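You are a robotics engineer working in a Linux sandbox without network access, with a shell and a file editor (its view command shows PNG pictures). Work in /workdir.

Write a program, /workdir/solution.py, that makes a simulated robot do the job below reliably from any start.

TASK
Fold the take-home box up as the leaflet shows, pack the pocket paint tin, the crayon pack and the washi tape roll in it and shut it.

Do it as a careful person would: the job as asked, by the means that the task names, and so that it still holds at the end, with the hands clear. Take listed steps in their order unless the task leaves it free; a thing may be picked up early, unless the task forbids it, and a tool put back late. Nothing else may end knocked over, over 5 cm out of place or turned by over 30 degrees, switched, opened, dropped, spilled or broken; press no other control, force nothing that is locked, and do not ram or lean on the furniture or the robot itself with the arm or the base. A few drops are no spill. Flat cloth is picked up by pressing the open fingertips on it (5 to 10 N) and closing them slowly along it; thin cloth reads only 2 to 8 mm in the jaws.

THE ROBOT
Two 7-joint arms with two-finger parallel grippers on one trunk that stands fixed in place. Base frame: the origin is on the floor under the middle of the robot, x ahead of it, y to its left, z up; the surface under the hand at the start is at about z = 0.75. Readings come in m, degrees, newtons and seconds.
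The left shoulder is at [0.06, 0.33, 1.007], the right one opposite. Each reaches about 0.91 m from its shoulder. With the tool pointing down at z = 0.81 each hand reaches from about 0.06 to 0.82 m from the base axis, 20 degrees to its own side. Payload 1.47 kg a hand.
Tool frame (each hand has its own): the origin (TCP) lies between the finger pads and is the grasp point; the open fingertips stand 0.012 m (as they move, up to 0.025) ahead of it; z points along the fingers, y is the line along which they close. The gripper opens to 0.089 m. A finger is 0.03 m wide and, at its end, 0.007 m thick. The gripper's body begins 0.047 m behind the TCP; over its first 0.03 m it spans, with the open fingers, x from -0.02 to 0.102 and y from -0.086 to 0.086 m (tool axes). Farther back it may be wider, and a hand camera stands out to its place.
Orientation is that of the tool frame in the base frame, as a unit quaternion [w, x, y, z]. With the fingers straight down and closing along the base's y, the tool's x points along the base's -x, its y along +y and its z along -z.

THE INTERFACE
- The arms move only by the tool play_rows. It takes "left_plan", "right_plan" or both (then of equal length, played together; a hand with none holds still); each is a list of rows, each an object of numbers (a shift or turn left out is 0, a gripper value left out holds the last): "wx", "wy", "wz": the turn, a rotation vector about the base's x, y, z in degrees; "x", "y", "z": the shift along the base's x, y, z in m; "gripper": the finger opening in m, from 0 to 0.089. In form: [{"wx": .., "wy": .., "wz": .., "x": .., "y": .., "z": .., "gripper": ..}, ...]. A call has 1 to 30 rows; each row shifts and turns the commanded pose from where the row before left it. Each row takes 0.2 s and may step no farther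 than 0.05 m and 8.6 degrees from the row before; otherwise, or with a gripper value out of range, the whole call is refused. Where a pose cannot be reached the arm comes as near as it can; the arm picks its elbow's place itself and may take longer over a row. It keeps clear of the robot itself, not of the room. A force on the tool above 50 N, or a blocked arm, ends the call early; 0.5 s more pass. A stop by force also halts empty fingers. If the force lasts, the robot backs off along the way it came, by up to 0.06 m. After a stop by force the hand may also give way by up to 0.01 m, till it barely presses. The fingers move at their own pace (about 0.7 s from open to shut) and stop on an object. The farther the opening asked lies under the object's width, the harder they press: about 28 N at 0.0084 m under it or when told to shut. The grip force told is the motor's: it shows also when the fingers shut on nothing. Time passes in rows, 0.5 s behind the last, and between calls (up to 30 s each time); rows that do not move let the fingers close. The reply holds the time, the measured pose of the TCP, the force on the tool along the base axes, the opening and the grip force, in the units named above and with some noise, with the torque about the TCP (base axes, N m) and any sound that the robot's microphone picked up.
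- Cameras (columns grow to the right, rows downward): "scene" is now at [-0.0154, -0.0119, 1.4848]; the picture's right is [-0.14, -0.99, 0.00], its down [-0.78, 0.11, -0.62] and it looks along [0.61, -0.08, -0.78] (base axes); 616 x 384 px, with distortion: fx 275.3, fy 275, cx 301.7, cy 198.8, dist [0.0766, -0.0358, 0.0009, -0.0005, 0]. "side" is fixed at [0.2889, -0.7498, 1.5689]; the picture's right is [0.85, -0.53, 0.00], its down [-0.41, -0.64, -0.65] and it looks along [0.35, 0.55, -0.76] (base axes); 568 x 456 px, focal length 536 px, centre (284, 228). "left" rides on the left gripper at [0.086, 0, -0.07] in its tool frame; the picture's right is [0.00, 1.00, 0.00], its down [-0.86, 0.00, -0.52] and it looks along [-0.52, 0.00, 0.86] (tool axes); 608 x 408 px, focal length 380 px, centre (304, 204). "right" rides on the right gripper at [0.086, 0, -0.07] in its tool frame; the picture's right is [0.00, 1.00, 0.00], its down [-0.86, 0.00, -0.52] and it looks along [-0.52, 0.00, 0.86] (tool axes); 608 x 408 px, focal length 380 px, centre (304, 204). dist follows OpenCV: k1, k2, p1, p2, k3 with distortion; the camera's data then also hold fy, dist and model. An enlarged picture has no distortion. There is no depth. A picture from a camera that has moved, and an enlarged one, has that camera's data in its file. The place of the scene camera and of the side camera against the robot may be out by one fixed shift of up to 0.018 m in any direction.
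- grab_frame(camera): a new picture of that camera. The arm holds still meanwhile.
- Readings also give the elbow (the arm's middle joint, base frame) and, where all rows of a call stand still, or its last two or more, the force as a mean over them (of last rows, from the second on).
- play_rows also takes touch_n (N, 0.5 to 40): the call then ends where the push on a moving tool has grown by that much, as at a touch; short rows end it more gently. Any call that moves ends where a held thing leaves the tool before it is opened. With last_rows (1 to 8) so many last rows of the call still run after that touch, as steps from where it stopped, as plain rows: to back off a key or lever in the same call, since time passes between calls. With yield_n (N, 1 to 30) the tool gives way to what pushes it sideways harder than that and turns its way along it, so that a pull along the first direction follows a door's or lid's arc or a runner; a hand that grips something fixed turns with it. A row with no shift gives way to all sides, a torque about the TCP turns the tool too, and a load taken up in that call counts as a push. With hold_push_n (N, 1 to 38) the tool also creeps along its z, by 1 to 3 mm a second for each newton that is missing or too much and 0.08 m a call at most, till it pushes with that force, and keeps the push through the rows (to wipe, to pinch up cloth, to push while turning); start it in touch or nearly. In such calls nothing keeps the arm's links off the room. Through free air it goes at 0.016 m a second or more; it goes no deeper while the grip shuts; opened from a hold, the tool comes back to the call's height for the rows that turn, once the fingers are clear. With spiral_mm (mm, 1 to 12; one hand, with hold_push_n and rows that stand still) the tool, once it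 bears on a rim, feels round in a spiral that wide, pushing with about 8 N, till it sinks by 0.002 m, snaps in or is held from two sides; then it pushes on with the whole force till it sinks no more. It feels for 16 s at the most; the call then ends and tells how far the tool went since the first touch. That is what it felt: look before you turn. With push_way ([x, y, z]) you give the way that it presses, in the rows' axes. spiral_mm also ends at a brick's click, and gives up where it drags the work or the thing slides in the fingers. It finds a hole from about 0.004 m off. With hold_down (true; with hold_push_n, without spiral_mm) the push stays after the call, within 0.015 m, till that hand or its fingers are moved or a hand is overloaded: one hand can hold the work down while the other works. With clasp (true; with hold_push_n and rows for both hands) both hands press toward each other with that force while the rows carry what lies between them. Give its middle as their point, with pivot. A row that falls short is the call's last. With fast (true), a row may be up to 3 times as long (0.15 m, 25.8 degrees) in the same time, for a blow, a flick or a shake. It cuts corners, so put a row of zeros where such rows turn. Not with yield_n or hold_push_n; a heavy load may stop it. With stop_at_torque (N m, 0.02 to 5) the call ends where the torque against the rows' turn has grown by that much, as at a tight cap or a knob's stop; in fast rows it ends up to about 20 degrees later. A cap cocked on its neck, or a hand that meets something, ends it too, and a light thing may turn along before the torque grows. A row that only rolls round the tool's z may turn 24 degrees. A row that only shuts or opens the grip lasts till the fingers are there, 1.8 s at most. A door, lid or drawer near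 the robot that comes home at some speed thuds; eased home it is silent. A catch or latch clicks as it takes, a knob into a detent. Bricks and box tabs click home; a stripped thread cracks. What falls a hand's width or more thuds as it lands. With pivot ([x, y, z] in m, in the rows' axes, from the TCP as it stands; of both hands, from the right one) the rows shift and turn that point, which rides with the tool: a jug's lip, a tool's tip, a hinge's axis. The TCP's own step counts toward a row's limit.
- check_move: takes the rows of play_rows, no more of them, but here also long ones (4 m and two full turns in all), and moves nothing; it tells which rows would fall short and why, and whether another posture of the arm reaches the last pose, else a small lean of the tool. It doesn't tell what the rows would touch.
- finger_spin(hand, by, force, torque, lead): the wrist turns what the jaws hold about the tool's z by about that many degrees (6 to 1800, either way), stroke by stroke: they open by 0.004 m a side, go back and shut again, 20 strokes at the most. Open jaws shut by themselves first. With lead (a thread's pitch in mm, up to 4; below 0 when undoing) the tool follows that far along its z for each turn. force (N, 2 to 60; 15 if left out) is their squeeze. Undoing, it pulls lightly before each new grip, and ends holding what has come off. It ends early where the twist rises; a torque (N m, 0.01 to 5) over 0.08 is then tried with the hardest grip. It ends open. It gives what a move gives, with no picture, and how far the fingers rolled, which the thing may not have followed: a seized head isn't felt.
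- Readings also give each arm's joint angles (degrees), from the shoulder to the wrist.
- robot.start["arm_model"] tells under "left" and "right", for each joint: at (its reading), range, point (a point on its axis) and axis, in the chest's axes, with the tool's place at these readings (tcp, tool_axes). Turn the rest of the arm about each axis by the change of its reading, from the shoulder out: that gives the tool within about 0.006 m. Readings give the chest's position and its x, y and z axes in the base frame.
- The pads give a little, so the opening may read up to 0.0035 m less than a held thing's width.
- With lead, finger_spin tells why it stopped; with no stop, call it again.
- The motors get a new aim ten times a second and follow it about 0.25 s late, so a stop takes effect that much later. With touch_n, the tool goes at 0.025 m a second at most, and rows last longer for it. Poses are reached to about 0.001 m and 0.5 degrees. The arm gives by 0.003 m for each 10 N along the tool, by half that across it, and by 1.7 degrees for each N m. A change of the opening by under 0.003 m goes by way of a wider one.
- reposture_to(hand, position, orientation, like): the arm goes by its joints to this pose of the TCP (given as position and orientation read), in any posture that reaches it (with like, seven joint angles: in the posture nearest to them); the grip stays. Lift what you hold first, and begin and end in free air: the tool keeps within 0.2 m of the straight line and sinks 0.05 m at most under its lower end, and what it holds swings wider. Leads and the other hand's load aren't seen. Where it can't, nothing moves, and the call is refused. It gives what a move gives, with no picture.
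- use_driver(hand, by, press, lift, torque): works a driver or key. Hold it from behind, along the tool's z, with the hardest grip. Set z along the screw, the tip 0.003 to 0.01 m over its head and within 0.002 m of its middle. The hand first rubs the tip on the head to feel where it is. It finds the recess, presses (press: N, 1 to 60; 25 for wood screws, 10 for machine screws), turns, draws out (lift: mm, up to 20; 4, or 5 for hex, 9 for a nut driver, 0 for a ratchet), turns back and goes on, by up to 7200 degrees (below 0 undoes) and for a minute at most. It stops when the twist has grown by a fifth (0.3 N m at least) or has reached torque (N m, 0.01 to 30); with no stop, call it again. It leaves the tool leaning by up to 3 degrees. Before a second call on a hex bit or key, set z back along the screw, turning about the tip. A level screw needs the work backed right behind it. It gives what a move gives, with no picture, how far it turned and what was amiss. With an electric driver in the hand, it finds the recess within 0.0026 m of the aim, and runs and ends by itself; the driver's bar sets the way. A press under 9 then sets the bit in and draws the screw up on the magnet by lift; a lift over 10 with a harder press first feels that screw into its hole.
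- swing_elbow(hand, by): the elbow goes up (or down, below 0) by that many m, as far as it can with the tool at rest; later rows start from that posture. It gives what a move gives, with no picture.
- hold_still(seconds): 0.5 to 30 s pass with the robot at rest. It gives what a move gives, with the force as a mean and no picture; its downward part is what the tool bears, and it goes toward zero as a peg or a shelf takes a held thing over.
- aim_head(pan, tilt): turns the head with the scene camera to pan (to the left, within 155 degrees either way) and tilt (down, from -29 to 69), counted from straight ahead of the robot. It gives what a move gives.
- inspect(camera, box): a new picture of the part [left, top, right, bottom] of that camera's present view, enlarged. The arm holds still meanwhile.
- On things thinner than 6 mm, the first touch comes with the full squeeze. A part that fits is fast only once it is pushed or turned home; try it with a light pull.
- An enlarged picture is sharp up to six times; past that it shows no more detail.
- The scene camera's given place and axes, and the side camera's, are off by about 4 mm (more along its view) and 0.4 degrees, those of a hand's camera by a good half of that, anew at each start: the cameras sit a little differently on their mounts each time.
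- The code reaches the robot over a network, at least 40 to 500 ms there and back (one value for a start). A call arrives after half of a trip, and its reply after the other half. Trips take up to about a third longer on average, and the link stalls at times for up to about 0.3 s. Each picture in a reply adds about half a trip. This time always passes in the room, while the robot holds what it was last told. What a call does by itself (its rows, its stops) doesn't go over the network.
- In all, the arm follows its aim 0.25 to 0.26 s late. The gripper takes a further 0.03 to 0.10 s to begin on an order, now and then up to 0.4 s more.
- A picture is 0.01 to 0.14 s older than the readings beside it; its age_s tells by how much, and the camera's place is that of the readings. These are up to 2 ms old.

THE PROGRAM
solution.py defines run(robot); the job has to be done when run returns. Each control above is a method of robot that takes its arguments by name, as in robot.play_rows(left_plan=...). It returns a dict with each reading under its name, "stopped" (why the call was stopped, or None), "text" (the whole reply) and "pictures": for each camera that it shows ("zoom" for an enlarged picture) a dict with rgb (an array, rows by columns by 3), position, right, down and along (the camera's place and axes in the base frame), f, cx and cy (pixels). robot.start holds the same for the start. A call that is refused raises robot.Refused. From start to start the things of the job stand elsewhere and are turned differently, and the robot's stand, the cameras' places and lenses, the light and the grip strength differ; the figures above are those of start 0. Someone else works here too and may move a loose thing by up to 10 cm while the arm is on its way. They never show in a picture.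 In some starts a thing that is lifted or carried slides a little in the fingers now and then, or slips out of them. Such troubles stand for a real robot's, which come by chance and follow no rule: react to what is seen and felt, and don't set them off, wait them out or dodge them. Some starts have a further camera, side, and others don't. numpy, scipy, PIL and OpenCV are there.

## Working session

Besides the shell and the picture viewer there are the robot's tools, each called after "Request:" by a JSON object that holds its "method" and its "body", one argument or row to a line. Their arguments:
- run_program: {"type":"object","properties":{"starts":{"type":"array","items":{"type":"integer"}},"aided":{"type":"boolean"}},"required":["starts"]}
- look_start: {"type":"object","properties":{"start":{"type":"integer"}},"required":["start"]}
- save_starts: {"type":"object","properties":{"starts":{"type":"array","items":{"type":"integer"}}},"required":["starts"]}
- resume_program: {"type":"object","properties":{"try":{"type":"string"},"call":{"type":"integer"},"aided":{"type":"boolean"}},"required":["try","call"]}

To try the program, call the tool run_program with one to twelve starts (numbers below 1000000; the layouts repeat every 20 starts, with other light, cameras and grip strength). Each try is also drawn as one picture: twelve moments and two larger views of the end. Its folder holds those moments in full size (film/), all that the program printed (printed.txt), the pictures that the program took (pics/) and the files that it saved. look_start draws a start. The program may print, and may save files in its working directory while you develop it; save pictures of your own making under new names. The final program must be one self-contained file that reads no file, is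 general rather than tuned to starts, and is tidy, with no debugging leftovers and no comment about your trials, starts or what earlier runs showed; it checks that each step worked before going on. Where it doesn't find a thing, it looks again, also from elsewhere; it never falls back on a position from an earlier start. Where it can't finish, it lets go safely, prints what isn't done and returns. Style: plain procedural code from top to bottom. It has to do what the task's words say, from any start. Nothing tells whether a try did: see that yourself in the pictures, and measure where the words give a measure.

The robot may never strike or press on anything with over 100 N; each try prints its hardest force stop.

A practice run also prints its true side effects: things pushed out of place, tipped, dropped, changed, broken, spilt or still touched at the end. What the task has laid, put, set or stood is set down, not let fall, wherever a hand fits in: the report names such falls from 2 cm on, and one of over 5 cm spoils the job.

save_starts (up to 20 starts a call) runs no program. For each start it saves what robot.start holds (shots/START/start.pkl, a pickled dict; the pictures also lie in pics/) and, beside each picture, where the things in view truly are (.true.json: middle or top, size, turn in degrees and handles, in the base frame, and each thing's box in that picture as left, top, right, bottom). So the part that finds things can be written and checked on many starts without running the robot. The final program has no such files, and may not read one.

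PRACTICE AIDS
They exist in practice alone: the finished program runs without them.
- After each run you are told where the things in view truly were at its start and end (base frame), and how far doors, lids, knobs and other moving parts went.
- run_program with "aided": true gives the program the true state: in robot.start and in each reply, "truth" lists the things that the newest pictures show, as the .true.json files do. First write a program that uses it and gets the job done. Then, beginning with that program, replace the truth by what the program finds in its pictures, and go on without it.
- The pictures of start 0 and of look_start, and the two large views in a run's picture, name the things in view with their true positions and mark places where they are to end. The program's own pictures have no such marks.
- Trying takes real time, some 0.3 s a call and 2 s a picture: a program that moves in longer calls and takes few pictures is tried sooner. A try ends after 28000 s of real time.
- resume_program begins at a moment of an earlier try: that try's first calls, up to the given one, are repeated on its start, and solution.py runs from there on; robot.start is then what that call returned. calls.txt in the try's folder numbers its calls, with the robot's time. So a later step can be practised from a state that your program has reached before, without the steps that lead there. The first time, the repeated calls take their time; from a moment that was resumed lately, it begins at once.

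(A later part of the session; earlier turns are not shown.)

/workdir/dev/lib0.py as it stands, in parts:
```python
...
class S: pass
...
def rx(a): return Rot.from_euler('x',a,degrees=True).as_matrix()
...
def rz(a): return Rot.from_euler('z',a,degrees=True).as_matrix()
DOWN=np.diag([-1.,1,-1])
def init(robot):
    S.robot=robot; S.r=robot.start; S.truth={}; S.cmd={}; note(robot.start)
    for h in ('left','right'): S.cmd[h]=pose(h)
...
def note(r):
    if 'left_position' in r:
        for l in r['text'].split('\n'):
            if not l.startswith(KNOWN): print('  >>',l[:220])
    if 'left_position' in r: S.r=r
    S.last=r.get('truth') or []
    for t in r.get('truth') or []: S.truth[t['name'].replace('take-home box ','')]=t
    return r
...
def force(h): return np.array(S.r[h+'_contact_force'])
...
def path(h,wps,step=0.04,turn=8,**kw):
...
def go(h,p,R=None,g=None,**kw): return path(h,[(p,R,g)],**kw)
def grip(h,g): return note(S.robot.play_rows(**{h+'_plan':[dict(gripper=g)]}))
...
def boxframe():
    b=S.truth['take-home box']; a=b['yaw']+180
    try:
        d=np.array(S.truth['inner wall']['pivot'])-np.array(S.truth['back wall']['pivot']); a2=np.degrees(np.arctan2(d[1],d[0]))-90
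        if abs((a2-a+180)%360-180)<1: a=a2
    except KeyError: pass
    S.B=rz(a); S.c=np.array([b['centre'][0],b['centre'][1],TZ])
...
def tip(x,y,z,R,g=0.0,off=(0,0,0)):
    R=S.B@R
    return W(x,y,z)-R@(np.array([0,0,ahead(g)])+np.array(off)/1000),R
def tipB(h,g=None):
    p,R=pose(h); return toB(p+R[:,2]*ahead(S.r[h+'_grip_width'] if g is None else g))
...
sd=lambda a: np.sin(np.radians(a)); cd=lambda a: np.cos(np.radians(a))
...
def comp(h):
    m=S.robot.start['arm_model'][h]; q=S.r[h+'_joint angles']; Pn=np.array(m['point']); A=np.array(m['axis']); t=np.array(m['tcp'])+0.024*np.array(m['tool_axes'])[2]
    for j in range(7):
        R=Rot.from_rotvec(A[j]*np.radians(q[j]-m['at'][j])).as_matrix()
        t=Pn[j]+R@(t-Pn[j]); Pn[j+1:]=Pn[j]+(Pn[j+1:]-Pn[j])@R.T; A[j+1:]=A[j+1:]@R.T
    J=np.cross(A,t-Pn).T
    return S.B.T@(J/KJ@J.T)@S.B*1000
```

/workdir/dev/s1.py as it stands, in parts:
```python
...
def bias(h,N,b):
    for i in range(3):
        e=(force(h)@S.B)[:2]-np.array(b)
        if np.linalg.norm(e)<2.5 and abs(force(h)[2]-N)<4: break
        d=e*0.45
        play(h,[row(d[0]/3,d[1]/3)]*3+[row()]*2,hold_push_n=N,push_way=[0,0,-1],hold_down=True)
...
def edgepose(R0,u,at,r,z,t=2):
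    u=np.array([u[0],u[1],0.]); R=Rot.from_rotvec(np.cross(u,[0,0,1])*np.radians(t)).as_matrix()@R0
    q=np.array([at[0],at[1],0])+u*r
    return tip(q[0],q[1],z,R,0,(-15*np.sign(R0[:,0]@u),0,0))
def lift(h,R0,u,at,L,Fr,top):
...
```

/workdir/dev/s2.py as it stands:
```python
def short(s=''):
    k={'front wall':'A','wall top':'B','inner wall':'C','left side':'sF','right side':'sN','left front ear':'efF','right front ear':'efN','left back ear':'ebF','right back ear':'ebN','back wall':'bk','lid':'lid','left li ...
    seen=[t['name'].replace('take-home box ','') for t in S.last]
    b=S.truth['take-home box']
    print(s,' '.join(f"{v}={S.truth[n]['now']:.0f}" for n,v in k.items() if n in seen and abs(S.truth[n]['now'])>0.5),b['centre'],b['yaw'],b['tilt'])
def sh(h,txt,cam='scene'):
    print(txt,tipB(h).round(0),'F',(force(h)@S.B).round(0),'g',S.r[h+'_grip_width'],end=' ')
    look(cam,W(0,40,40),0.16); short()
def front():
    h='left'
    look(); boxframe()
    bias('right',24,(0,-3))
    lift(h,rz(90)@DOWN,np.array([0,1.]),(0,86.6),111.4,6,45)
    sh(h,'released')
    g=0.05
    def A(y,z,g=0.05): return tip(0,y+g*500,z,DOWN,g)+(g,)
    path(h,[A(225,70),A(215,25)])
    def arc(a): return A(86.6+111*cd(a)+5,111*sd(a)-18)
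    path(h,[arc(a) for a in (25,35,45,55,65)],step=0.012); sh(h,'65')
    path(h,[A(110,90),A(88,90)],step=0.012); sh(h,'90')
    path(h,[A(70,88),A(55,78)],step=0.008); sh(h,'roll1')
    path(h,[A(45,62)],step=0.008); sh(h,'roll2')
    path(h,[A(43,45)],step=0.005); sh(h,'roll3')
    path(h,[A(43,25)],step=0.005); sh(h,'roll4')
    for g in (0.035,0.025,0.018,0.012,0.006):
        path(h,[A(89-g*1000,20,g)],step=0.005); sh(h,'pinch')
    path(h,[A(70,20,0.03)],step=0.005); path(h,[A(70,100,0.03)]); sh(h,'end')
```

Request:
{"method": "resume_program", "body": {
  "try": "024_start17",
  "call": 97,
  "aided": true
}}

```text
start 17: the program ran to its end; ended at 212 s after 40 calls; force stops 0; side effects: kit box is still touched; picture: runs/026_start17/film.png
truly, at the start (base frame, m): take-home box middle [0.426, -0.091, 0.751], turned -176.0 degrees; pocket paint tin middle [0.6, 0.184, 0.759], turned 176.0 degrees; take-home box inside top [0.426, -0.093, 0.753], turned -176.0 degrees; crayon pack middle [0.458, 0.234, 0.759], turned 96.0 degrees; washi tape roll middle [0.328, 0.152, 0.759], turned -96.0 degrees; take-home box left side middle [0.534, -0.083, 0.751], turned to -0.0 degrees (shut 90.0, open 0.0); take-home box back wall middle [0.434, -0.204, 0.751], turned to -0.0 degrees (shut 90.0, open 0.0); take-home box front wall middle [0.418, 0.022, 0.751], turned to -0.0 degrees (shut 90.0, open 0.0); take-home box right side middle [0.318, -0.098, 0.751], turned to -0.0 degrees (shut 90.0, open 0.0); take-home box left back ear middle [0.542, -0.196, 0.751], turned to 0.0 degrees (shut 90.0, open 0.0); take-home box left front ear middle [0.526, 0.029, 0.751], turned to -0.0 degrees (shut 90.0, open 0.0); take-home box wall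 top middle [0.416, 0.052, 0.751], turned to -0.0 degrees (shut 90.0, open 0.0); take-home box right back ear middle [0.326, -0.211, 0.751], turned to 0.0 degrees (shut 90.0, open 0.0); take-home box inner wall middle [0.414, 0.081, 0.751], turned to -0.0 degrees (shut 90.0, open 0.0); take-home box right front ear middle [0.311, 0.014, 0.751], turned to -0.0 degrees (shut 90.0, open 0.0); box leaflet middle [0.721, -0.187, 0.883], turned -88.0 degrees
truly, at the end (base frame, m): take-home box middle [0.438, -0.082, 0.751], turned -168.0 degrees; pocket paint tin middle [0.6, 0.184, 0.759], turned 176.0 degrees; take-home box inside top [0.438, -0.083, 0.753], turned -168.0 degrees; crayon pack middle [0.458, 0.234, 0.759], turned 96.0 degrees; washi tape roll middle [0.328, 0.152, 0.759], turned -96.0 degrees; take-home box left back ear middle [0.51, -0.157, 0.781], turned to 80.1 degrees (shut 90.0, open 0.0); take-home box back wall middle [0.461, -0.192, 0.751], turned to 0.2 degrees (shut 90.0, open 0.0); take-home box right back ear middle [0.402, -0.179, 0.78], turned to 80.6 degrees (shut 90.0, open 0.0); take-home box left side middle [0.52, -0.064, 0.778], turned to 83.9 degrees (shut 90.0, open 0.0); take-home box right side middle [0.356, -0.099, 0.778], turned to 84.8 degrees (shut 90.0, open 0.0); take-home box left front ear middle [0.474, 0.016, 0.781], turned to 80.5 degrees (shut 90.0, open 0.0); take-home box right front ear middle [0.366, -0.006, 0.781], turned to 79.9 degrees (shut 90.0, open 0.0); take-home box front wall middle [0.415, 0.029, 0.752], turned to 0.1 degrees (shut 90.0, open 0.0); take-home box wall top middle [0.409, 0.059, 0.752], turned to -0.1 degrees (shut 90.0, open 0.0); take-home box inner wall middle [0.403, 0.087, 0.752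], turned to 0.2 degrees (shut 90.0, open 0.0); take-home box lid middle [0.483, -0.298, 0.752], turned to -0.2 degrees (shut 90.0, open 0.0)
truly, parts that move: take-home box left side turns from 90 (shut) to 0 (open) degrees: -0 at the start, -0 to 83.9 on the way, 83.9 at the end; take-home box back wall turns from 90 (shut) to 0 (open) degrees: -0 at the start, -0 to 0.2 on the way, 0.2 at the end; take-home box front wall turns from 90 (shut) to 0 (open) degrees: -0 at the start, -0 to 0.1 on the way, 0.1 at the end; take-home box right side turns from 90 (shut) to 0 (open) degrees: -0 at the start, -0 to 84.8 on the way, 84.8 at the end; take-home box left back ear turns from 90 (shut) to 0 (open) degrees: 0 at the start, 0 to 80.1 on the way, 80.1 at the end; take-home box left front ear turns from 90 (shut) to 0 (open) degrees: -0 at the start, -0 to 80.6 on the way, 80.5 at the end; take-home box wall top turns from 90 (shut) to 0 (open) degrees: -0 at the start, -0.1 to -0 on the way, -0.1 at the end; take-home box right back ear turns from 90 (shut) to 0 (open) degrees: 0 at the start, 0 to 80.6 on the way, 80.6 at the end
edge -0.3 [-0.6  6.4  7.6]
lift [  0.2 177.4  77.8] F [-0.1 -0.1  0.4]  {'left back ear': 80.1, 'right back ear': 80.6, 'left side': 83.9, 'right side': 84.8, 'left front ear': 80.5, 'right front ear': 79.9} [0.438, -0.082, 0.751] -168.0 0
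released [  1. 223.  47.] F [-1. -0.  1.] g 0.0001  sF=84 sN=85 efF=80 efN=80 ebF=80 ebN=81 [0.438, -0.082, 0.751] -168.0 0
65 [  1. 164.  82.] F [-0. -0. -1.] g 0.0498  sF=84 sN=85 efF=80 efN=80 ebF=80 ebN=81 [0.438, -0.082, 0.751] -168.0 0
90 [  2. 113.  88.] F [0. 0. 1.] g 0.0498  sF=84 sN=85 efF=80 efN=80 ebF=80 ebN=81 [0.438, -0.082, 0.751] -168.0 0
roll1 [ 1. 81. 77.] F [-0.  1.  0.] g 0.0498  sF=84 sN=85 efF=80 efN=80 ebF=80 ebN=81 [0.438, -0.082, 0.751] -168.0 0
roll2 [ 2. 71. 62.] F [-0.  0.  0.] g 0.0498  sF=84 sN=85 efF=80 efN=80 ebF=80 ebN=81 [0.438, -0.082, 0.751] -168.0 0
roll3 [ 2. 68. 45.] F [-1.  0. -1.] g 0.0498  sF=84 sN=85 efF=80 efN=80 ebF=80 ebN=81 [0.438, -0.082, 0.751] -168.0 0
roll4 [ 1. 69. 24.] F [-0.  1.  0.] g 0.0498  sF=84 sN=85 efF=80 efN=80 ebF=80 ebN=81 [0.438, -0.082, 0.751] -168.0 0
pinch [ 1. 72. 19.] F [ 0. -0. -0.] g 0.0349  sF=84 sN=85 efF=80 efN=80 ebF=80 ebN=81 [0.438, -0.082, 0.751] -168.0 0
pinch [ 1. 76. 20.] F [ 1. -0.  0.] g 0.0246  sF=84 sN=85 efF=80 efN=80 ebF=80 ebN=81 [0.438, -0.082, 0.751] -168.0 0
pinch [ 1. 79. 20.] F [ 0. -1.  0.] g 0.0179  sF=84 sN=85 efF=80 efN=80 ebF=80 ebN=81 [0.438, -0.082, 0.751] -168.0 0
pinch [ 2. 83. 20.] F [-0. -1. -0.] g 0.0121  sF=84 sN=85 efF=80 efN=80 ebF=80 ebN=81 [0.438, -0.082, 0.751] -168.0 0
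pinch [ 0. 86. 19.] F [ 0. -1.  0.] g 0.0061  sF=84 sN=85 efF=80 efN=80 ebF=80 ebN=81 [0.438, -0.082, 0.751] -168.0 0
end [  2.  88. 101.] F [-0. -1. -0.] g 0.0298  sF=84 sN=85 efF=80 efN=80 ebF=80 ebN=81 [0.438, -0.082, 0.751] -168.0 0
```

```bash
cd /workdir; cat > dev/t.py <<'EOF'
def run(robot):
    init(robot); note(robot.grab_frame(camera='scene')); boxframe()
    h='left'; R0=rz(90)@DOWN; u=np.array([0,1.]); at=(0,86.6); L=111.4
    bias('right',24,(0,-3))
    def E(r,z): return edgepose(R0,u,at,r,z)
    def f(s):
        note(robot.play_rows(left_plan=[{}]*3)); print(s,(tipB(h)-[0,15+198,0]).round(1),(force(h)@S.B).round(1))
    path(h,[E(L+9,90)+(0.0,),E(L+9,10)]); f('above'); print(comp(h).round(2))
    for z in (2,1,0.3):
        go(h,*E(L+9,z),step=0.005); f(z)
    for r in (3,1,-1,-3,-5):
        go(h,*E(L+r,0.3),step=0.005); f(r)
    note(robot.grab_frame(camera='left'))
    for z in (2,4,7,12):
        go(h,*E(L-5,z),step=0.005); f(z); note(robot.grab_frame(camera='scene')); short()
EOF
cat dev/lib0.py dev/s1.py dev/s2.py dev/t.py > solution.py
```

```text
(no output)
```

Request:
{"method": "resume_program", "body": {
  "try": "024_start17",
  "call": 97,
  "aided": true
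}}

```text
start 17: the program ran to its end; ended at 204 s after 35 calls; force stops 0; side effects: kit box is still touched; kit box inner is still touched; picture: runs/027_start17/film.png
truly, at the start (base frame, m): take-home box middle [0.426, -0.091, 0.751], turned -176.0 degrees; pocket paint tin middle [0.6, 0.184, 0.759], turned 176.0 degrees; take-home box inside top [0.426, -0.093, 0.753], turned -176.0 degrees; crayon pack middle [0.458, 0.234, 0.759], turned 96.0 degrees; washi tape roll middle [0.328, 0.152, 0.759], turned -96.0 degrees; take-home box left side middle [0.534, -0.083, 0.751], turned to -0.0 degrees (shut 90.0, open 0.0); take-home box back wall middle [0.434, -0.204, 0.751], turned to -0.0 degrees (shut 90.0, open 0.0); take-home box front wall middle [0.418, 0.022, 0.751], turned to -0.0 degrees (shut 90.0, open 0.0); take-home box right side middle [0.318, -0.098, 0.751], turned to -0.0 degrees (shut 90.0, open 0.0); take-home box left back ear middle [0.542, -0.196, 0.751], turned to 0.0 degrees (shut 90.0, open 0.0); take-home box left front ear middle [0.526, 0.029, 0.751], turned to -0.0 degrees (shut 90.0, open 0.0); take-home box wall top middle [0.416, 0.052, 0.751], turned to -0.0 degrees (shut 90.0, open 0.0); take-home box right back ear middle [0.326, -0.211, 0.751], turned to 0.0 degrees (shut 90.0, open 0.0); take-home box inner wall middle [0.414, 0.081, 0.751], turned to -0.0 degrees (shut 90.0, open 0.0); take-home box right front ear middle [0.311, 0.014, 0.751], turned to -0.0 degrees (shut 90.0, open 0.0); box leaflet middle [0.721, -0.187, 0.883], turned -88.0 degrees
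truly, at the end (base frame, m): take-home box middle [0.438, -0.082, 0.751], turned -168.0 degrees; pocket paint tin middle [0.6, 0.184, 0.759], turned 176.0 degrees; take-home box inside top [0.438, -0.083, 0.753], turned -168.0 degrees; crayon pack middle [0.458, 0.234, 0.759], turned 96.0 degrees; washi tape roll middle [0.328, 0.152, 0.759], turned -96.0 degrees; take-home box inner wall middle [0.403, 0.087, 0.759], turned to 1.6 degrees (shut 90.0, open 0.0); take-home box left back ear middle [0.51, -0.157, 0.781], turned to 80.1 degrees (shut 90.0, open 0.0); take-home box back wall middle [0.461, -0.193, 0.751], turned to 0.2 degrees (shut 90.0, open 0.0); take-home box right back ear middle [0.401, -0.179, 0.78], turned to 80.6 degrees (shut 90.0, open 0.0); take-home box wall top middle [0.409, 0.058, 0.755], turned to 1.9 degrees (shut 90.0, open 0.0); take-home box left side middle [0.52, -0.065, 0.778], turned to 83.9 degrees (shut 90.0, open 0.0); take-home box right side middle [0.355, -0.099, 0.778], turned to 84.8 degrees (shut 90.0, open 0.0); take-home box front wall middle [0.415, 0.029, 0.753], turned to 3.5 degrees (shut 90.0, open 0.0); take-home box left front ear middle [0.474, 0.016, 0.781], turned to 80.5 degrees (shut 90.0, open 0.0); take-home box right front ear middle [0.366, -0.006, 0.781], turned to 79.9 degrees (shut 90.0, open 0.0); take-home box lid middle [0.482, -0.298, 0.752], turned to -0.2 degrees (shut 90.0, open 0.0)
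truly, parts that move: take-home box left side turns from 90 (shut) to 0 (open) degrees: -0 at the start, -0 to 83.9 on the way, 83.9 at the end; take-home box back wall turns from 90 (shut) to 0 (open) degrees: -0 at the start, -0 to 0.2 on the way, 0.2 at the end; take-home box front wall turns from 90 (shut) to 0 (open) degrees: -0 at the start, -0 to 3.5 on the way, 3.5 at the end; take-home box right side turns from 90 (shut) to 0 (open) degrees: -0 at the start, -0 to 84.8 on the way, 84.8 at the end; take-home box left back ear turns from 90 (shut) to 0 (open) degrees: 0 at the start, 0 to 80.1 on the way, 80.1 at the end; take-home box left front ear turns from 90 (shut) to 0 (open) degrees: -0 at the start, -0 to 80.6 on the way, 80.5 at the end; take-home box wall top turns from 90 (shut) to 0 (open) degrees: -0 at the start, -0 to 1.9 on the way, 1.9 at the end; take-home box right back ear turns from 90 (shut) to 0 (open) degrees: 0 at the start, 0 to 80.6 on the way, 80.6 at the end
above [1.2 8.7 9.5] [-0.1  0.3 -0.6]
[[ 0.49 -0.03  0.21]
 [-0.03  0.51 -0.14]
 [ 0.21 -0.14  0.2 ]]
2 [1.1 9.8 1.4] [-0.6 -0.2  0.1]
1 [1.  9.8 1.3] [0.3 0.4 0.8]
0.3 [0.9 9.8 0.5] [0.1 1.  1.1]
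3 [0.4 3.2 0.6] [0.1 1.5 2.9]
1 [0.6 1.9 0.7] [0.5 1.5 2.3]
-1 [0.4 0.3 0.8] [-1.2  3.1  3.7]
-3 [0.3 0.2 0.9] [-0.7  7.6  5.7]
-5 [0.3 0.2 0.9] [-0.9 11.   7.2]
2 [0.3 0.2 0.9] [1.2 7.8 0.4]
 sF=84 sN=85 efF=80 efN=80 ebF=80 ebN=81 [0.438, -0.081, 0.751] -168.0 0
4 [ 0.2 -0.   2.5] [0.7 8.5 0.3]
 A=1 sF=84 sN=85 efF=80 efN=80 ebF=80 ebN=81 [0.438, -0.082, 0.751] -168.0 0
7 [ 0.1 -0.6  6.5] [ 0.5  7.7 -0.6]
 A=2 B=1 C=1 sF=84 sN=85 efF=80 efN=80 ebF=80 ebN=81 [0.438, -0.082, 0.751] -168.0 0
12 [ 0.2 -0.8 10.9] [1.  5.1 0.8]
 A=4 B=2 C=2 sF=84 sN=85 efF=80 efN=80 ebF=80 ebN=81 [0.438, -0.082, 0.751] -168.0 0
```

```bash
cd /workdir; python - <<'EOF'
s=open('dev/s2.py').read()
s=s.replace("""    lift(h,rz(90)@DOWN,np.array([0,1.]),(0,86.6),111.4,6,45)
""","""    R0=rz(90)@DOWN; u=np.array([0,1.]); at=(0,86.6); L=111.4
    def E(r,z): return edgepose(R0,u,at,r,z)
    def P(a): r=L-6-9*a/45; return E(r*cd(a),r*sd(a)+0.3)
    path(h,[E(L+9,90)+(0.0,),E(L+9,10)]); path(h,[E(L+9,0.3),P(0)],step=0.004)
    path(h,[P(a) for a in (2,4,6,10,15)],step=0.003); sh(h,'15')
    path(h,[P(a) for a in (20,25,30)],step=0.005); sh(h,'30')
    path(h,[P(a) for a in (35,40,45,50)],step=0.005); sh(h,'50')
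    path(h,[E(L+9,60)],step=0.02)
""")
open('dev/s2.py','w').write(s)
EOF
cat > dev/t.py <<'EOF'
def run(robot):
    init(robot); note(robot.grab_frame(camera='scene')); boxframe()
    front()
EOF
cat dev/lib0.py dev/s1.py dev/s2.py dev/t.py > solution.py
```

```text
(no output)
```

Request:
{"method": "resume_program", "body": {
  "try": "024_start17",
  "call": 97,
  "aided": true
}}

```text
start 17: the program ran to its end; ended at 214 s after 42 calls; force stops 0; side effects: kit box is still touched; picture: runs/028_start17/film.png
truly, at the start (base frame, m): take-home box middle [0.426, -0.091, 0.751], turned -176.0 degrees; pocket paint tin middle [0.6, 0.184, 0.759], turned 176.0 degrees; take-home box inside top [0.426, -0.093, 0.753], turned -176.0 degrees; crayon pack middle [0.458, 0.234, 0.759], turned 96.0 degrees; washi tape roll middle [0.328, 0.152, 0.759], turned -96.0 degrees; take-home box left side middle [0.534, -0.083, 0.751], turned to -0.0 degrees (shut 90.0, open 0.0); take-home box back wall middle [0.434, -0.204, 0.751], turned to -0.0 degrees (shut 90.0, open 0.0); take-home box front wall middle [0.418, 0.022, 0.751], turned to -0.0 degrees (shut 90.0, open 0.0); take-home box right side middle [0.318, -0.098, 0.751], turned to -0.0 degrees (shut 90.0, open 0.0); take-home box left back ear middle [0.542, -0.196, 0.751], turned to 0.0 degrees (shut 90.0, open 0.0); take-home box left front ear middle [0.526, 0.029, 0.751], turned to -0.0 degrees (shut 90.0, open 0.0); take-home box wall top middle [0.416, 0.052, 0.751], turned to -0.0 degrees (shut 90.0, open 0.0); take-home box right back ear middle [0.326, -0.211, 0.751], turned to 0.0 degrees (shut 90.0, open 0.0); take-home box inner wall middle [0.414, 0.081, 0.751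], turned to -0.0 degrees (shut 90.0, open 0.0); take-home box right front ear middle [0.311, 0.014, 0.751], turned to -0.0 degrees (shut 90.0, open 0.0); box leaflet middle [0.721, -0.187, 0.883], turned -88.0 degrees
truly, at the end (base frame, m): take-home box middle [0.438, -0.082, 0.751], turned -168.0 degrees; pocket paint tin middle [0.6, 0.184, 0.759], turned 176.0 degrees; take-home box inside top [0.438, -0.084, 0.753], turned -168.0 degrees; crayon pack middle [0.458, 0.234, 0.759], turned 96.0 degrees; washi tape roll middle [0.328, 0.152, 0.759], turned -96.0 degrees; take-home box left back ear middle [0.51, -0.157, 0.781], turned to 80.1 degrees (shut 90.0, open 0.0); take-home box back wall middle [0.461, -0.193, 0.751], turned to 0.2 degrees (shut 90.0, open 0.0); take-home box right back ear middle [0.402, -0.18, 0.78], turned to 80.6 degrees (shut 90.0, open 0.0); take-home box left side middle [0.52, -0.065, 0.778], turned to 83.9 degrees (shut 90.0, open 0.0); take-home box right side middle [0.356, -0.099, 0.778], turned to 84.8 degrees (shut 90.0, open 0.0); take-home box left front ear middle [0.474, 0.016, 0.781], turned to 80.5 degrees (shut 90.0, open 0.0); take-home box right front ear middle [0.366, -0.007, 0.781], turned to 79.9 degrees (shut 90.0, open 0.0); take-home box front wall middle [0.414, 0.029, 0.752], turned to 0.2 degrees (shut 90.0, open 0.0); take-home box wall top middle [0.408, 0.058, 0.753], turned to 20.2 degrees (shut 90.0, open 0.0); take-home box inner wall middle [0.403, 0.084, 0.765], turned to 4.2 degrees (shut 90.0, open 0.0); take-home box lid middle [0.483, -0.299, 0.752], turned to -0.2 degrees (shut 90.0, open 0.0)
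truly, parts that move: take-home box left side turns from 90 (shut) to 0 (open) degrees: -0 at the start, -0 to 83.9 on the way, 83.9 at the end; take-home box back wall turns from 90 (shut) to 0 (open) degrees: -0 at the start, -0 to 0.2 on the way, 0.2 at the end; take-home box front wall turns from 90 (shut) to 0 (open) degrees: -0 at the start, -0 to 16 on the way, 0.2 at the end; take-home box right side turns from 90 (shut) to 0 (open) degrees: -0 at the start, -0 to 84.8 on the way, 84.8 at the end; take-home box left back ear turns from 90 (shut) to 0 (open) degrees: 0 at the start, 0 to 80.1 on the way, 80.1 at the end; take-home box left front ear turns from 90 (shut) to 0 (open) degrees: -0 at the start, -0 to 80.6 on the way, 80.5 at the end; take-home box wall top turns from 90 (shut) to 0 (open) degrees: -0 at the start, -0 to 48 on the way, 20.2 at the end; take-home box right back ear turns from 90 (shut) to 0 (open) degrees: 0 at the start, 0 to 80.6 on the way, 80.6 at the end
15 [  1. 208.  25.] F [ 2. 12.  2.] g 0.0001  A=3 B=10 C=10 sF=84 sN=85 efF=80 efN=80 ebF=80 ebN=81 [0.438, -0.082, 0.751] -168.0 0
30 [  1. 191.  50.] F [2. 6. 2.] g 0.0001  A=4 B=32 C=17 sF=84 sN=85 efF=80 efN=80 ebF=80 ebN=81 [0.438, -0.082, 0.751] -168.0 0
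50 [  1. 164.  72.] F [ 1.  2. -0.] g 0.0001  A=16 B=48 C=17 sF=84 sN=85 efF=80 efN=80 ebF=80 ebN=81 [0.438, -0.082, 0.751] -168.0 0
released [  1. 223.  59.] F [-0. -0. -0.] g 0.0001  B=20 C=4 sF=84 sN=85 efF=80 efN=80 ebF=80 ebN=81 [0.438, -0.082, 0.751] -168.0 0
65 [ -0. 163.  83.] F [ 1.  1. -0.] g 0.0498  B=20 C=4 sF=84 sN=85 efF=80 efN=80 ebF=80 ebN=81 [0.438, -0.082, 0.751] -168.0 0
90 [  1. 113.  90.] F [ 1.  0. -1.] g 0.0498  B=20 C=4 sF=84 sN=85 efF=80 efN=80 ebF=80 ebN=81 [0.438, -0.082, 0.751] -168.0 0
roll1 [ 1. 81. 78.] F [ 0. -0.  0.] g 0.0498  B=20 C=4 sF=84 sN=85 efF=80 efN=80 ebF=80 ebN=81 [0.438, -0.082, 0.751] -168.0 0
roll2 [ 1. 72. 62.] F [-0. -1. -0.] g 0.0498  B=20 C=4 sF=84 sN=85 efF=80 efN=80 ebF=80 ebN=81 [0.438, -0.082, 0.751] -168.0 0
roll3 [ 1. 69. 45.] F [ 1.  0. -1.] g 0.0498  B=20 C=4 sF=84 sN=85 efF=80 efN=80 ebF=80 ebN=81 [0.438, -0.082, 0.751] -168.0 0
roll4 [ 0. 68. 26.] F [-0. -0.  0.] g 0.0498  B=20 C=4 sF=84 sN=85 efF=80 efN=80 ebF=80 ebN=81 [0.438, -0.082, 0.751] -168.0 0
pinch [-0. 72. 20.] F [ 1. -0.  0.] g 0.0346  B=20 C=4 sF=84 sN=85 efF=80 efN=80 ebF=80 ebN=81 [0.438, -0.082, 0.751] -168.0 0
pinch [-0. 76. 20.] F [-0. -1. -1.] g 0.0249  B=20 C=4 sF=84 sN=85 efF=80 efN=80 ebF=80 ebN=81 [0.438, -0.082, 0.751] -168.0 0
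pinch [ 0. 79. 21.] F [ 1. -0. -0.] g 0.0179  B=20 C=4 sF=84 sN=85 efF=80 efN=80 ebF=80 ebN=81 [0.438, -0.082, 0.751] -168.0 0
pinch [ 1. 83. 21.] F [-0.  0. -0.] g 0.0121  B=20 C=4 sF=84 sN=85 efF=80 efN=80 ebF=80 ebN=81 [0.438, -0.082, 0.751] -168.0 0
pinch [ 0. 86. 20.] F [0. 1. 0.] g 0.0059  B=20 C=4 sF=84 sN=85 efF=80 efN=80 ebF=80 ebN=81 [0.438, -0.082, 0.751] -168.0 0
end [  2.  88. 102.] F [0. 0. 1.] g 0.0301  B=20 C=4 sF=84 sN=85 efF=80 efN=80 ebF=80 ebN=81 [0.438, -0.082, 0.751] -168.0 0
```

```bash
cd /workdir; python - <<'EOF'
s=open('dev/s2.py').read()
a=s.index("    path(h,[P(a) for a in (2,4,6,10,15)]"); b=s.index("    path(h,[A(70,88)")
s=s[:a]+"""    path(h,[P(a) for a in (2,4,6,10,15)],step=0.003)
    path(h,[P(a) for a in (20,25,30,35,40,45,50,55)],step=0.006); sh(h,'55')
    path(h,[E(L+9,60)],step=0.02)
    sh(h,'released')
    def A(y,z,g=0.05): return tip(0,y+g*500,z,DOWN,g)+(g,)
    def Q(y,z,l): return tip(0,y,z,rx(-l)@DOWN)
    path(h,[Q(215,50,35),Q(205,8,35)])
    def arc(a,l): return Q(86.6+90*cd(a),90*sd(a)+3,l)
    path(h,[Q(182,8,35)]+[arc(a,35) for a in (12,20,30)],step=0.008); sh(h,'30')
    path(h,[arc(40,30),arc(50,20),arc(60,10),arc(68,0)],step=0.01); sh(h,'68')
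    path(h,[A(95,88),A(82,90)],step=0.012); sh(h,'90')
"""+s[b:]
open('dev/s2.py','w').write(s)
EOF
cat dev/lib0.py dev/s1.py dev/s2.py dev/t.py > solution.py
```

```text
(no output)
```

Request:
{"method": "resume_program", "body": {
  "try": "024_start17",
  "call": 97,
  "aided": true
}}

```text
start 17: the program ran to its end; ended at 216 s after 41 calls; force stops 0; side effects: kit box is still touched; picture: runs/029_start17/film.png
truly, at the start (base frame, m): take-home box middle [0.426, -0.091, 0.751], turned -176.0 degrees; pocket paint tin middle [0.6, 0.184, 0.759], turned 176.0 degrees; take-home box inside top [0.426, -0.093, 0.753], turned -176.0 degrees; crayon pack middle [0.458, 0.234, 0.759], turned 96.0 degrees; washi tape roll middle [0.328, 0.152, 0.759], turned -96.0 degrees; take-home box left side middle [0.534, -0.083, 0.751], turned to -0.0 degrees (shut 90.0, open 0.0); take-home box back wall middle [0.434, -0.204, 0.751], turned to -0.0 degrees (shut 90.0, open 0.0); take-home box front wall middle [0.418, 0.022, 0.751], turned to -0.0 degrees (shut 90.0, open 0.0); take-home box right side middle [0.318, -0.098, 0.751], turned to -0.0 degrees (shut 90.0, open 0.0); take-home box left back ear middle [0.542, -0.196, 0.751], turned to 0.0 degrees (shut 90.0, open 0.0); take-home box left front ear middle [0.526, 0.029, 0.751], turned to -0.0 degrees (shut 90.0, open 0.0); take-home box wall top middle [0.416, 0.052, 0.751], turned to -0.0 degrees (shut 90.0, open 0.0); take-home box right back ear middle [0.326, -0.211, 0.751], turned to 0.0 degrees (shut 90.0, open 0.0); take-home box inner wall middle [0.414, 0.081, 0.751], turned to -0.0 degrees (shut 90.0, open 0.0); take-home box right front ear middle [0.311,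 0.014, 0.751], turned to -0.0 degrees (shut 90.0, open 0.0); box leaflet middle [0.721, -0.187, 0.883], turned -88.0 degrees
truly, at the end (base frame, m): take-home box middle [0.438, -0.082, 0.751], turned -168.0 degrees; pocket paint tin middle [0.6, 0.184, 0.759], turned 176.0 degrees; take-home box inside top [0.438, -0.083, 0.753], turned -168.0 degrees; crayon pack middle [0.458, 0.234, 0.759], turned 96.0 degrees; washi tape roll middle [0.328, 0.152, 0.759], turned -96.0 degrees; take-home box left back ear middle [0.509, -0.157, 0.78], turned to 80.0 degrees (shut 90.0, open 0.0); take-home box inner wall middle [0.418, 0.015, 0.813], turned to 68.9 degrees (shut 90.0, open 0.0); take-home box back wall middle [0.461, -0.193, 0.752], turned to 0.2 degrees (shut 90.0, open 0.0); take-home box right back ear middle [0.403, -0.179, 0.78], turned to 80.6 degrees (shut 90.0, open 0.0); take-home box wall top middle [0.413, 0.036, 0.796], turned to 29.2 degrees (shut 90.0, open 0.0); take-home box left side middle [0.519, -0.065, 0.778], turned to 86.2 degrees (shut 90.0, open 0.0); take-home box right side middle [0.356, -0.099, 0.778], turned to 86.0 degrees (shut 90.0, open 0.0); take-home box front wall middle [0.417, 0.02, 0.772], turned to 50.9 degrees (shut 90.0, open 0.0); take-home box left front ear middle [0.473, 0.014, 0.78], turned to 84.2 degrees (shut 90.0, open 0.0); take-home box right front ear middle [0.367, -0.008, 0.78], turned to 84.1 degrees (shut 90.0, open 0.0); take-home box lid middle [0.483, -0.298, 0.752], turned to -0.2 degrees (shut 90.0, open 0.0)
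truly, parts that move: take-home box left side turns from 90 (shut) to 0 (open) degrees: -0 at the start, -0 to 87.7 on the way, 86.2 at the end; take-home box back wall turns from 90 (shut) to 0 (open) degrees: -0 at the start, -0 to 0.2 on the way, 0.2 at the end; take-home box front wall turns from 90 (shut) to 0 (open) degrees: -0 at the start, -0 to 91.3 on the way, 50.9 at the end; take-home box right side turns from 90 (shut) to 0 (open) degrees: -0 at the start, -0 to 87.7 on the way, 86 at the end; take-home box left back ear turns from 90 (shut) to 0 (open) degrees: 0 at the start, 0 to 80.1 on the way, 80 at the end; take-home box left front ear turns from 90 (shut) to 0 (open) degrees: -0 at the start, -0 to 98.2 on the way, 84.2 at the end; take-home box wall top turns from 90 (shut) to 0 (open) degrees: -0 at the start, -0 to 56.8 on the way, 29.2 at the end; take-home box right back ear turns from 90 (shut) to 0 (open) degrees: 0 at the start, 0 to 80.6 on the way, 80.6 at the end
55 [  1. 157.  76.] F [ 1.  2. -0.] g 0.0001  A=19 B=53 C=16 sF=84 sN=85 efF=80 efN=80 ebF=80 ebN=81 [0.438, -0.082, 0.751] -168.0 0
released [ -0. 223.  59.] F [ 0. -0. -0.] g 0.0001  A=3 B=24 C=4 sF=84 sN=85 efF=80 efN=80 ebF=80 ebN=81 [0.438, -0.082, 0.751] -168.0 0
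30 [  0. 164.  47.] F [-1.  1. -1.] g 0.0001  A=19 B=38 C=9 sF=84 sN=85 efF=80 efN=80 ebF=80 ebN=81 [0.438, -0.082, 0.751] -168.0 0
68 [  1. 121.  86.] F [0. 2. 2.] g 0.0001  A=48 B=47 C=12 sF=83 sN=83 efF=81 efN=81 ebF=80 ebN=81 [0.438, -0.082, 0.751] -168.0 0
90 [ -0. 106.  89.] F [-0.  1.  1.] g 0.0498  A=74 B=44 C=12 sF=81 sN=82 efF=86 efN=86 ebF=80 ebN=81 [0.438, -0.082, 0.751] -168.0 0
roll1 [ 0. 79. 78.] F [-0.  0.  2.] g 0.0502  A=89 B=50 C=14 sF=82 sN=82 efF=95 efN=95 ebF=80 ebN=81 [0.438, -0.082, 0.751] -168.0 0
roll2 [ 0. 69. 64.] F [2. 0. 4.] g 0.0505  A=91 B=51 C=30 sF=82 sN=82 efF=98 efN=98 ebF=80 ebN=81 [0.438, -0.082, 0.751] -168.0 0
roll3 [ 0. 66. 48.] F [-1. -2.  5.] g 0.0513  A=90 B=41 C=63 sF=82 sN=82 efF=94 efN=94 ebF=80 ebN=81 [0.438, -0.082, 0.751] -168.0 0
roll4 [ 1. 66. 30.] F [-1. -2.  7.] g 0.0536  A=88 B=39 C=89 sF=84 sN=84 efF=89 efN=89 ebF=80 ebN=81 [0.438, -0.082, 0.751] -168.0 0
pinch [ 1. 69. 28.] F [-0.  2. 15.] g 0.0454  A=89 B=39 C=101 sF=84 sN=84 efF=89 efN=89 ebF=80 ebN=81 [0.438, -0.082, 0.751] -168.0 0
pinch [ 1. 73. 26.] F [-2.  3. 14.] g 0.033  A=89 B=45 C=108 sF=86 sN=86 efF=90 efN=90 ebF=80 ebN=81 [0.438, -0.082, 0.751] -168.0 0
pinch [ 1. 78. 21.] F [ 1. -1.  3.] g 0.0205  A=90 B=49 C=113 sF=87 sN=87 efF=90 efN=90 ebF=80 ebN=81 [0.438, -0.082, 0.751] -168.0 0
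pinch [ 1. 81. 20.] F [ 2. -2.  0.] g 0.0134  A=90 B=51 C=121 sF=87 sN=87 efF=90 efN=90 ebF=80 ebN=81 [0.438, -0.082, 0.751] -168.0 0
pinch [ 0. 83. 20.] F [ 1. -4. -0.] g 0.0098  A=90 B=57 C=122 sF=88 sN=88 efF=90 efN=90 ebF=80 ebN=81 [0.438, -0.082, 0.751] -168.0 0
end [  2.  87. 101.] F [ 1. -1.  0.] g 0.0297  A=51 B=29 C=69 sF=86 sN=86 efF=84 efN=84 ebF=80 ebN=81 [0.438, -0.082, 0.751] -168.0 0
```

```bash
cd /workdir; tail -22 runs/029_start17/calls.txt | cut -c1-110
```

```text
117 195.4 s inspect
118 197.4 s play_rows
119 197.7 s inspect
120 199.3 s play_rows
121 199.6 s inspect
122 201.4 s play_rows
123 201.7 s inspect
124 204.1 s play_rows
125 204.4 s inspect
126 205.6 s play_rows
127 205.9 s inspect
128 207.2 s play_rows
129 207.5 s inspect
130 208.7 s play_rows
131 209.0 s inspect
132 210.7 s play_rows
133 210.9 s inspect
134 212.1 s play_rows
135 212.4 s inspect
136 214.1 s play_rows
137 215.3 s play_rows
138 215.6 s inspect
```

```bash
cd /workdir; cat > dev/t.py <<'EOF'
def run(robot):
    init(robot); note(robot.grab_frame(camera='scene')); boxframe()
    h='left'
    def A(y,z,g=0.05): return tip(0,y+g*500,z,DOWN,g)+(g,)
    path(h,[A(43,45)],step=0.005)
    path(h,[A(45,32,0.045),A(55,30,0.035),A(65,30,0.025),A(72,30,0.017)],step=0.004); sh(h,'pinch')
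    path(h,[A(80,30,0.007)],step=0.004); grip(h,0.007); sh(h,'pinch')
    for z in (26,22,18,14):
        path(h,[A(80,z,0.007)[:2]],step=0.002); sh(h,'down')
    path(h,[A(70,20,0.03)],step=0.005); path(h,[A(70,100,0.03)]); sh(h,'end')
EOF
cat dev/lib0.py dev/s1.py dev/s2.py dev/t.py > solution.py
```

```text
(no output)
```

Request:
{"method": "resume_program", "body": {
  "try": "029_start17",
  "call": 121,
  "aided": true
}}

```text
start 17: the program ran to its end; ended at 220 s after 19 calls; force stops 0; side effects: kit box is still touched; picture: runs/030_start17/film.png
truly, at the start (base frame, m): take-home box middle [0.426, -0.091, 0.751], turned -176.0 degrees; pocket paint tin middle [0.6, 0.184, 0.759], turned 176.0 degrees; take-home box inside top [0.426, -0.093, 0.753], turned -176.0 degrees; crayon pack middle [0.458, 0.234, 0.759], turned 96.0 degrees; washi tape roll middle [0.328, 0.152, 0.759], turned -96.0 degrees; take-home box left side middle [0.534, -0.083, 0.751], turned to -0.0 degrees (shut 90.0, open 0.0); take-home box back wall middle [0.434, -0.204, 0.751], turned to -0.0 degrees (shut 90.0, open 0.0); take-home box front wall middle [0.418, 0.022, 0.751], turned to -0.0 degrees (shut 90.0, open 0.0); take-home box right side middle [0.318, -0.098, 0.751], turned to -0.0 degrees (shut 90.0, open 0.0); take-home box left back ear middle [0.542, -0.196, 0.751], turned to 0.0 degrees (shut 90.0, open 0.0); take-home box left front ear middle [0.526, 0.029, 0.751], turned to -0.0 degrees (shut 90.0, open 0.0); take-home box wall top middle [0.416, 0.052, 0.751], turned to -0.0 degrees (shut 90.0, open 0.0); take-home box right back ear middle [0.326, -0.211, 0.751], turned to 0.0 degrees (shut 90.0, open 0.0); take-home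 box inner wall middle [0.414, 0.081, 0.751], turned to -0.0 degrees (shut 90.0, open 0.0); take-home box right front ear middle [0.311, 0.014, 0.751], turned to -0.0 degrees (shut 90.0, open 0.0); box leaflet middle [0.721, -0.187, 0.883], turned -88.0 degrees
truly, at the end (base frame, m): take-home box middle [0.438, -0.082, 0.751], turned -168.0 degrees; pocket paint tin middle [0.6, 0.184, 0.759], turned 176.0 degrees; take-home box inside top [0.438, -0.083, 0.753], turned -168.0 degrees; crayon pack middle [0.458, 0.234, 0.759], turned 96.0 degrees; washi tape roll middle [0.328, 0.152, 0.759], turned -96.0 degrees; take-home box inner wall middle [0.418, 0.013, 0.811], turned to 70.3 degrees (shut 90.0, open 0.0); take-home box left back ear middle [0.509, -0.157, 0.78], turned to 80.0 degrees (shut 90.0, open 0.0); take-home box back wall middle [0.461, -0.193, 0.752], turned to 0.2 degrees (shut 90.0, open 0.0); take-home box right back ear middle [0.403, -0.179, 0.78], turned to 80.6 degrees (shut 90.0, open 0.0); take-home box wall top middle [0.413, 0.036, 0.796], turned to 32.9 degrees (shut 90.0, open 0.0); take-home box left side middle [0.519, -0.065, 0.778], turned to 86.2 degrees (shut 90.0, open 0.0); take-home box right side middle [0.356, -0.099, 0.778], turned to 86.0 degrees (shut 90.0, open 0.0); take-home box front wall middle [0.417, 0.019, 0.772], turned to 51.3 degrees (shut 90.0, open 0.0); take-home box left front ear middle [0.473, 0.014, 0.78], turned to 84.3 degrees (shut 90.0, open 0.0); take-home box right front ear middle [0.367, -0.008, 0.78], turned to 84.2 degrees (shut 90.0, open 0.0); take-home box lid middle [0.483, -0.298, 0.752], turned to -0.2 degrees (shut 90.0, open 0.0)
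truly, parts that move: take-home box left side turns from 90 (shut) to 0 (open) degrees: -0 at the start, -0 to 87.9 on the way, 86.2 at the end; take-home box back wall turns from 90 (shut) to 0 (open) degrees: -0 at the start, -0 to 0.2 on the way, 0.2 at the end; take-home box front wall turns from 90 (shut) to 0 (open) degrees: -0 at the start, -0 to 91.3 on the way, 51.3 at the end; take-home box right side turns from 90 (shut) to 0 (open) degrees: -0 at the start, -0 to 87.9 on the way, 86 at the end; take-home box left back ear turns from 90 (shut) to 0 (open) degrees: 0 at the start, 0 to 80.1 on the way, 80 at the end; take-home box left front ear turns from 90 (shut) to 0 (open) degrees: -0 at the start, -0 to 98.2 on the way, 84.3 at the end; take-home box wall top turns from 90 (shut) to 0 (open) degrees: -0 at the start, -0 to 60.1 on the way, 32.9 at the end; take-home box right back ear turns from 90 (shut) to 0 (open) degrees: 0 at the start, 0 to 80.6 on the way, 80.6 at the end
pinch [ 1. 76. 36.] F [-2. -3. 12.] g 0.0268  A=89 B=39 C=106 sF=85 sN=85 efF=90 efN=90 ebF=80 ebN=81 [0.438, -0.082, 0.751] -168.0 0
pinch [ 1. 82. 30.] F [ 0. -1.  4.] g 0.0116  A=90 B=53 C=122 sF=87 sN=87 efF=90 efN=90 ebF=80 ebN=81 [0.438, -0.082, 0.751] -168.0 0
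down [ 1. 83. 28.] F [-1.  2. 10.] g 0.01  A=90 B=57 C=120 sF=88 sN=88 efF=90 efN=90 ebF=80 ebN=81 [0.438, -0.082, 0.751] -168.0 0
down [ 1. 83. 24.] F [-0.  2.  6.] g 0.0097  A=90 B=59 C=120 sF=88 sN=88 efF=90 efN=90 ebF=80 ebN=81 [0.438, -0.082, 0.751] -168.0 0
down [ 1. 83. 19.] F [0. 2. 6.] g 0.0097  A=90 B=60 C=120 sF=88 sN=88 efF=90 efN=90 ebF=80 ebN=81 [0.438, -0.082, 0.751] -168.0 0
down [ 1. 83. 14.] F [1. 1. 6.] g 0.0091  A=90 B=60 C=119 sF=88 sN=88 efF=90 efN=90 ebF=80 ebN=81 [0.438, -0.082, 0.751] -168.0 0
end [ 2. 85. 98.] F [ 1.  1. -0.] g 0.0297  A=51 B=33 C=70 sF=86 sN=86 efF=84 efN=84 ebF=80 ebN=81 [0.438, -0.082, 0.751] -168.0 0
```

```bash
cd /workdir; cat > dev/t.py <<'EOF'
def run(robot):
    init(robot); note(robot.grab_frame(camera='scene')); boxframe()
    h='left'
    def A(y,z,g=0.05): return tip(0,y+g*500,z,DOWN,g)+(g,)
    path(h,[A(72,80),A(70,70)],step=0.006); sh(h,'r1')
    path(h,[A(72,60)],step=0.004); sh(h,'r2')
    path(h,[A(73,54)],step=0.003); sh(h,'r3')
    path(h,[A(73,50)],step=0.003); sh(h,'r4')
    path(h,[A(60,48),A(45,42)],step=0.004); sh(h,'r5')
    path(h,[A(45,32,0.045)],step=0.004); sh(h,'r6')
    path(h,[A(55,28,0.035),A(65,25,0.025),A(72,23,0.017)],step=0.004); sh(h,'pinch')
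    path(h,[A(80,20,0.005)],step=0.004); grip(h,0.005); sh(h,'pinch')
    for z in (14,):
        path(h,[A(80,z,0.005)[:2]],step=0.002); sh(h,'down')
    path(h,[A(70,20,0.03)],step=0.005); path(h,[A(70,100,0.03)]); sh(h,'end')
EOF
cat dev/lib0.py dev/s1.py dev/s2.py dev/t.py > solution.py
```

```text
(no output)
```

Request:
{"method": "resume_program", "body": {
  "try": "029_start17",
  "call": 117,
  "aided": true
}}

```text
start 17: the program ran to its end; ended at 219 s after 24 calls; force stops 1, the hardest at 50 N; side effects: kit box is still touched; kit box front is still touched; kit box roll is still touched; kit box inner is still touched; picture: runs/031_start17/film.png
truly, at the start (base frame, m): take-home box middle [0.426, -0.091, 0.751], turned -176.0 degrees; pocket paint tin middle [0.6, 0.184, 0.759], turned 176.0 degrees; take-home box inside top [0.426, -0.093, 0.753], turned -176.0 degrees; crayon pack middle [0.458, 0.234, 0.759], turned 96.0 degrees; washi tape roll middle [0.328, 0.152, 0.759], turned -96.0 degrees; take-home box left side middle [0.534, -0.083, 0.751], turned to -0.0 degrees (shut 90.0, open 0.0); take-home box back wall middle [0.434, -0.204, 0.751], turned to -0.0 degrees (shut 90.0, open 0.0); take-home box front wall middle [0.418, 0.022, 0.751], turned to -0.0 degrees (shut 90.0, open 0.0); take-home box right side middle [0.318, -0.098, 0.751], turned to -0.0 degrees (shut 90.0, open 0.0); take-home box left back ear middle [0.542, -0.196, 0.751], turned to 0.0 degrees (shut 90.0, open 0.0); take-home box left front ear middle [0.526, 0.029, 0.751], turned to -0.0 degrees (shut 90.0, open 0.0); take-home box wall top middle [0.416, 0.052, 0.751], turned to -0.0 degrees (shut 90.0, open 0.0); take-home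 box right back ear middle [0.326, -0.211, 0.751], turned to 0.0 degrees (shut 90.0, open 0.0); take-home box inner wall middle [0.414, 0.081, 0.751], turned to -0.0 degrees (shut 90.0, open 0.0); take-home box right front ear middle [0.311, 0.014, 0.751], turned to -0.0 degrees (shut 90.0, open 0.0); box leaflet middle [0.721, -0.187, 0.883], turned -88.0 degrees
truly, at the end (base frame, m): take-home box middle [0.439, -0.085, 0.751], turned -168.0 degrees; pocket paint tin middle [0.6, 0.184, 0.759], turned 176.0 degrees; take-home box inside top [0.439, -0.087, 0.753], turned -168.0 degrees; crayon pack middle [0.458, 0.234, 0.759], turned 96.0 degrees; washi tape roll middle [0.328, 0.152, 0.759], turned -96.0 degrees; take-home box wall top middle [0.422, -0.004, 0.805], turned to 81.9 degrees (shut 90.0, open 0.0); take-home box front wall middle [0.421, -0.001, 0.778], turned to 90.6 degrees (shut 90.0, open 0.0); take-home box inner wall middle [0.426, -0.021, 0.783], turned to 64.8 degrees (shut 90.0, open 0.0); take-home box left front ear middle [0.474, 0.006, 0.779], turned to 92.8 degrees (shut 90.0, open 0.0); take-home box left back ear middle [0.509, -0.161, 0.779], turned to 79.9 degrees (shut 90.0, open 0.0); take-home box right front ear middle [0.37, -0.016, 0.779], turned to 92.8 degrees (shut 90.0, open 0.0); take-home box right back ear middle [0.404, -0.182, 0.779], turned to 80.4 degrees (shut 90.0, open 0.0); take-home box back wall middle [0.462, -0.196, 0.752], turned to 0.0 degrees (shut 90.0, open 0.0); take-home box left side middle [0.519, -0.069, 0.778], turned to 88.5 degrees (shut 90.0, open 0.0); take-home box right side middle [0.358, -0.102, 0.778], turned to 88.5 degrees (shut 90.0, open 0.0); take-home box lid middle [0.484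, -0.302, 0.752], turned to -0.0 degrees (shut 90.0, open 0.0)
truly, parts that move: take-home box left side turns from 90 (shut) to 0 (open) degrees: -0 at the start, -0 to 90.3 on the way, 88.5 at the end; take-home box back wall turns from 90 (shut) to 0 (open) degrees: -0 at the start, -0 to 0.2 on the way, 0 at the end; take-home box front wall turns from 90 (shut) to 0 (open) degrees: -0 at the start, -0 to 91.3 on the way, 90.6 at the end; take-home box right side turns from 90 (shut) to 0 (open) degrees: -0 at the start, -0 to 90.3 on the way, 88.5 at the end; take-home box left back ear turns from 90 (shut) to 0 (open) degrees: 0 at the start, 0 to 80.1 on the way, 79.9 at the end; take-home box left front ear turns from 90 (shut) to 0 (open) degrees: -0 at the start, -0 to 117.9 on the way, 92.8 at the end; take-home box wall top turns from 90 (shut) to 0 (open) degrees: -0 at the start, -0 to 98.2 on the way, 81.9 at the end; take-home box right back ear turns from 90 (shut) to 0 (open) degrees: 0 at the start, 0 to 80.6 on the way, 80.4 at the end
r1 [ 1. 95. 71.] F [ 0. -0.  3.] g 0.0502  A=74 B=69 C=15 sF=81 sN=81 efF=86 efN=86 ebF=80 ebN=81 [0.438, -0.082, 0.751] -168.0 0
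r2 [ 1. 94. 66.] F [-2. -2. 11.] g 0.0516  A=72 B=71 C=19 sF=82 sN=82 efF=86 efN=86 ebF=80 ebN=81 [0.438, -0.082, 0.751] -168.0 0
r3 [ 2. 93. 62.] F [-1. -3. 11.] g 0.0526  A=69 B=74 C=21 sF=83 sN=83 efF=86 efN=86 ebF=80 ebN=81 [0.438, -0.082, 0.751] -168.0 0
r4 [ 2. 97. 55.] F [ 1. -2.  6.] g 0.0526  A=61 B=81 C=19 sF=83 sN=83 efF=84 efN=84 ebF=80 ebN=81 [0.438, -0.082, 0.751] -168.0 0
r5 [ 1. 70. 45.] F [-0.  1.  6.] g 0.0535  A=84 B=80 C=16 sF=87 sN=87 efF=113 efN=113 ebF=80 ebN=81 [0.438, -0.082, 0.751] -168.0 0
r6 [ 2. 67. 37.] F [-0.  3. 10.] g 0.05  A=91 B=80 C=15 sF=90 sN=90 efF=116 efN=118 ebF=80 ebN=81 [0.438, -0.082, 0.751] -168.0 0
pinch [ 1. 74. 33.] F [-1. -3. 16.] g 0.0352  A=90 B=98 C=60 sF=90 sN=90 efF=90 efN=90 ebF=80 ebN=81 [0.438, -0.082, 0.751] -168.0 0
pinch [ 1. 75. 33.] F [ 1. -6. 19.] g 0.0349  A=89 B=98 C=62 sF=90 sN=90 efF=90 efN=90 ebF=80 ebN=81 [0.438, -0.082, 0.751] -168.0 0
down [ 2. 74. 25.] F [  0. -11.  14.] g 0.0397  A=89 B=98 C=62 sF=90 sN=90 efF=90 efN=90 ebF=80 ebN=81 [0.438, -0.082, 0.751] -168.0 0
STOP left stopped in row 2 (right hand): the force on the tool passed its limit at 50 N (the readings are from after the stop); the commanded pose is now the measured one
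end [ 3. 80. 51.] F [-2. 16. 36.] g 0.0359  A=91 B=81 C=62 sF=88 sN=88 efF=93 efN=93 ebF=80 ebN=80 [0.439, -0.085, 0.751] -168.0 0
```

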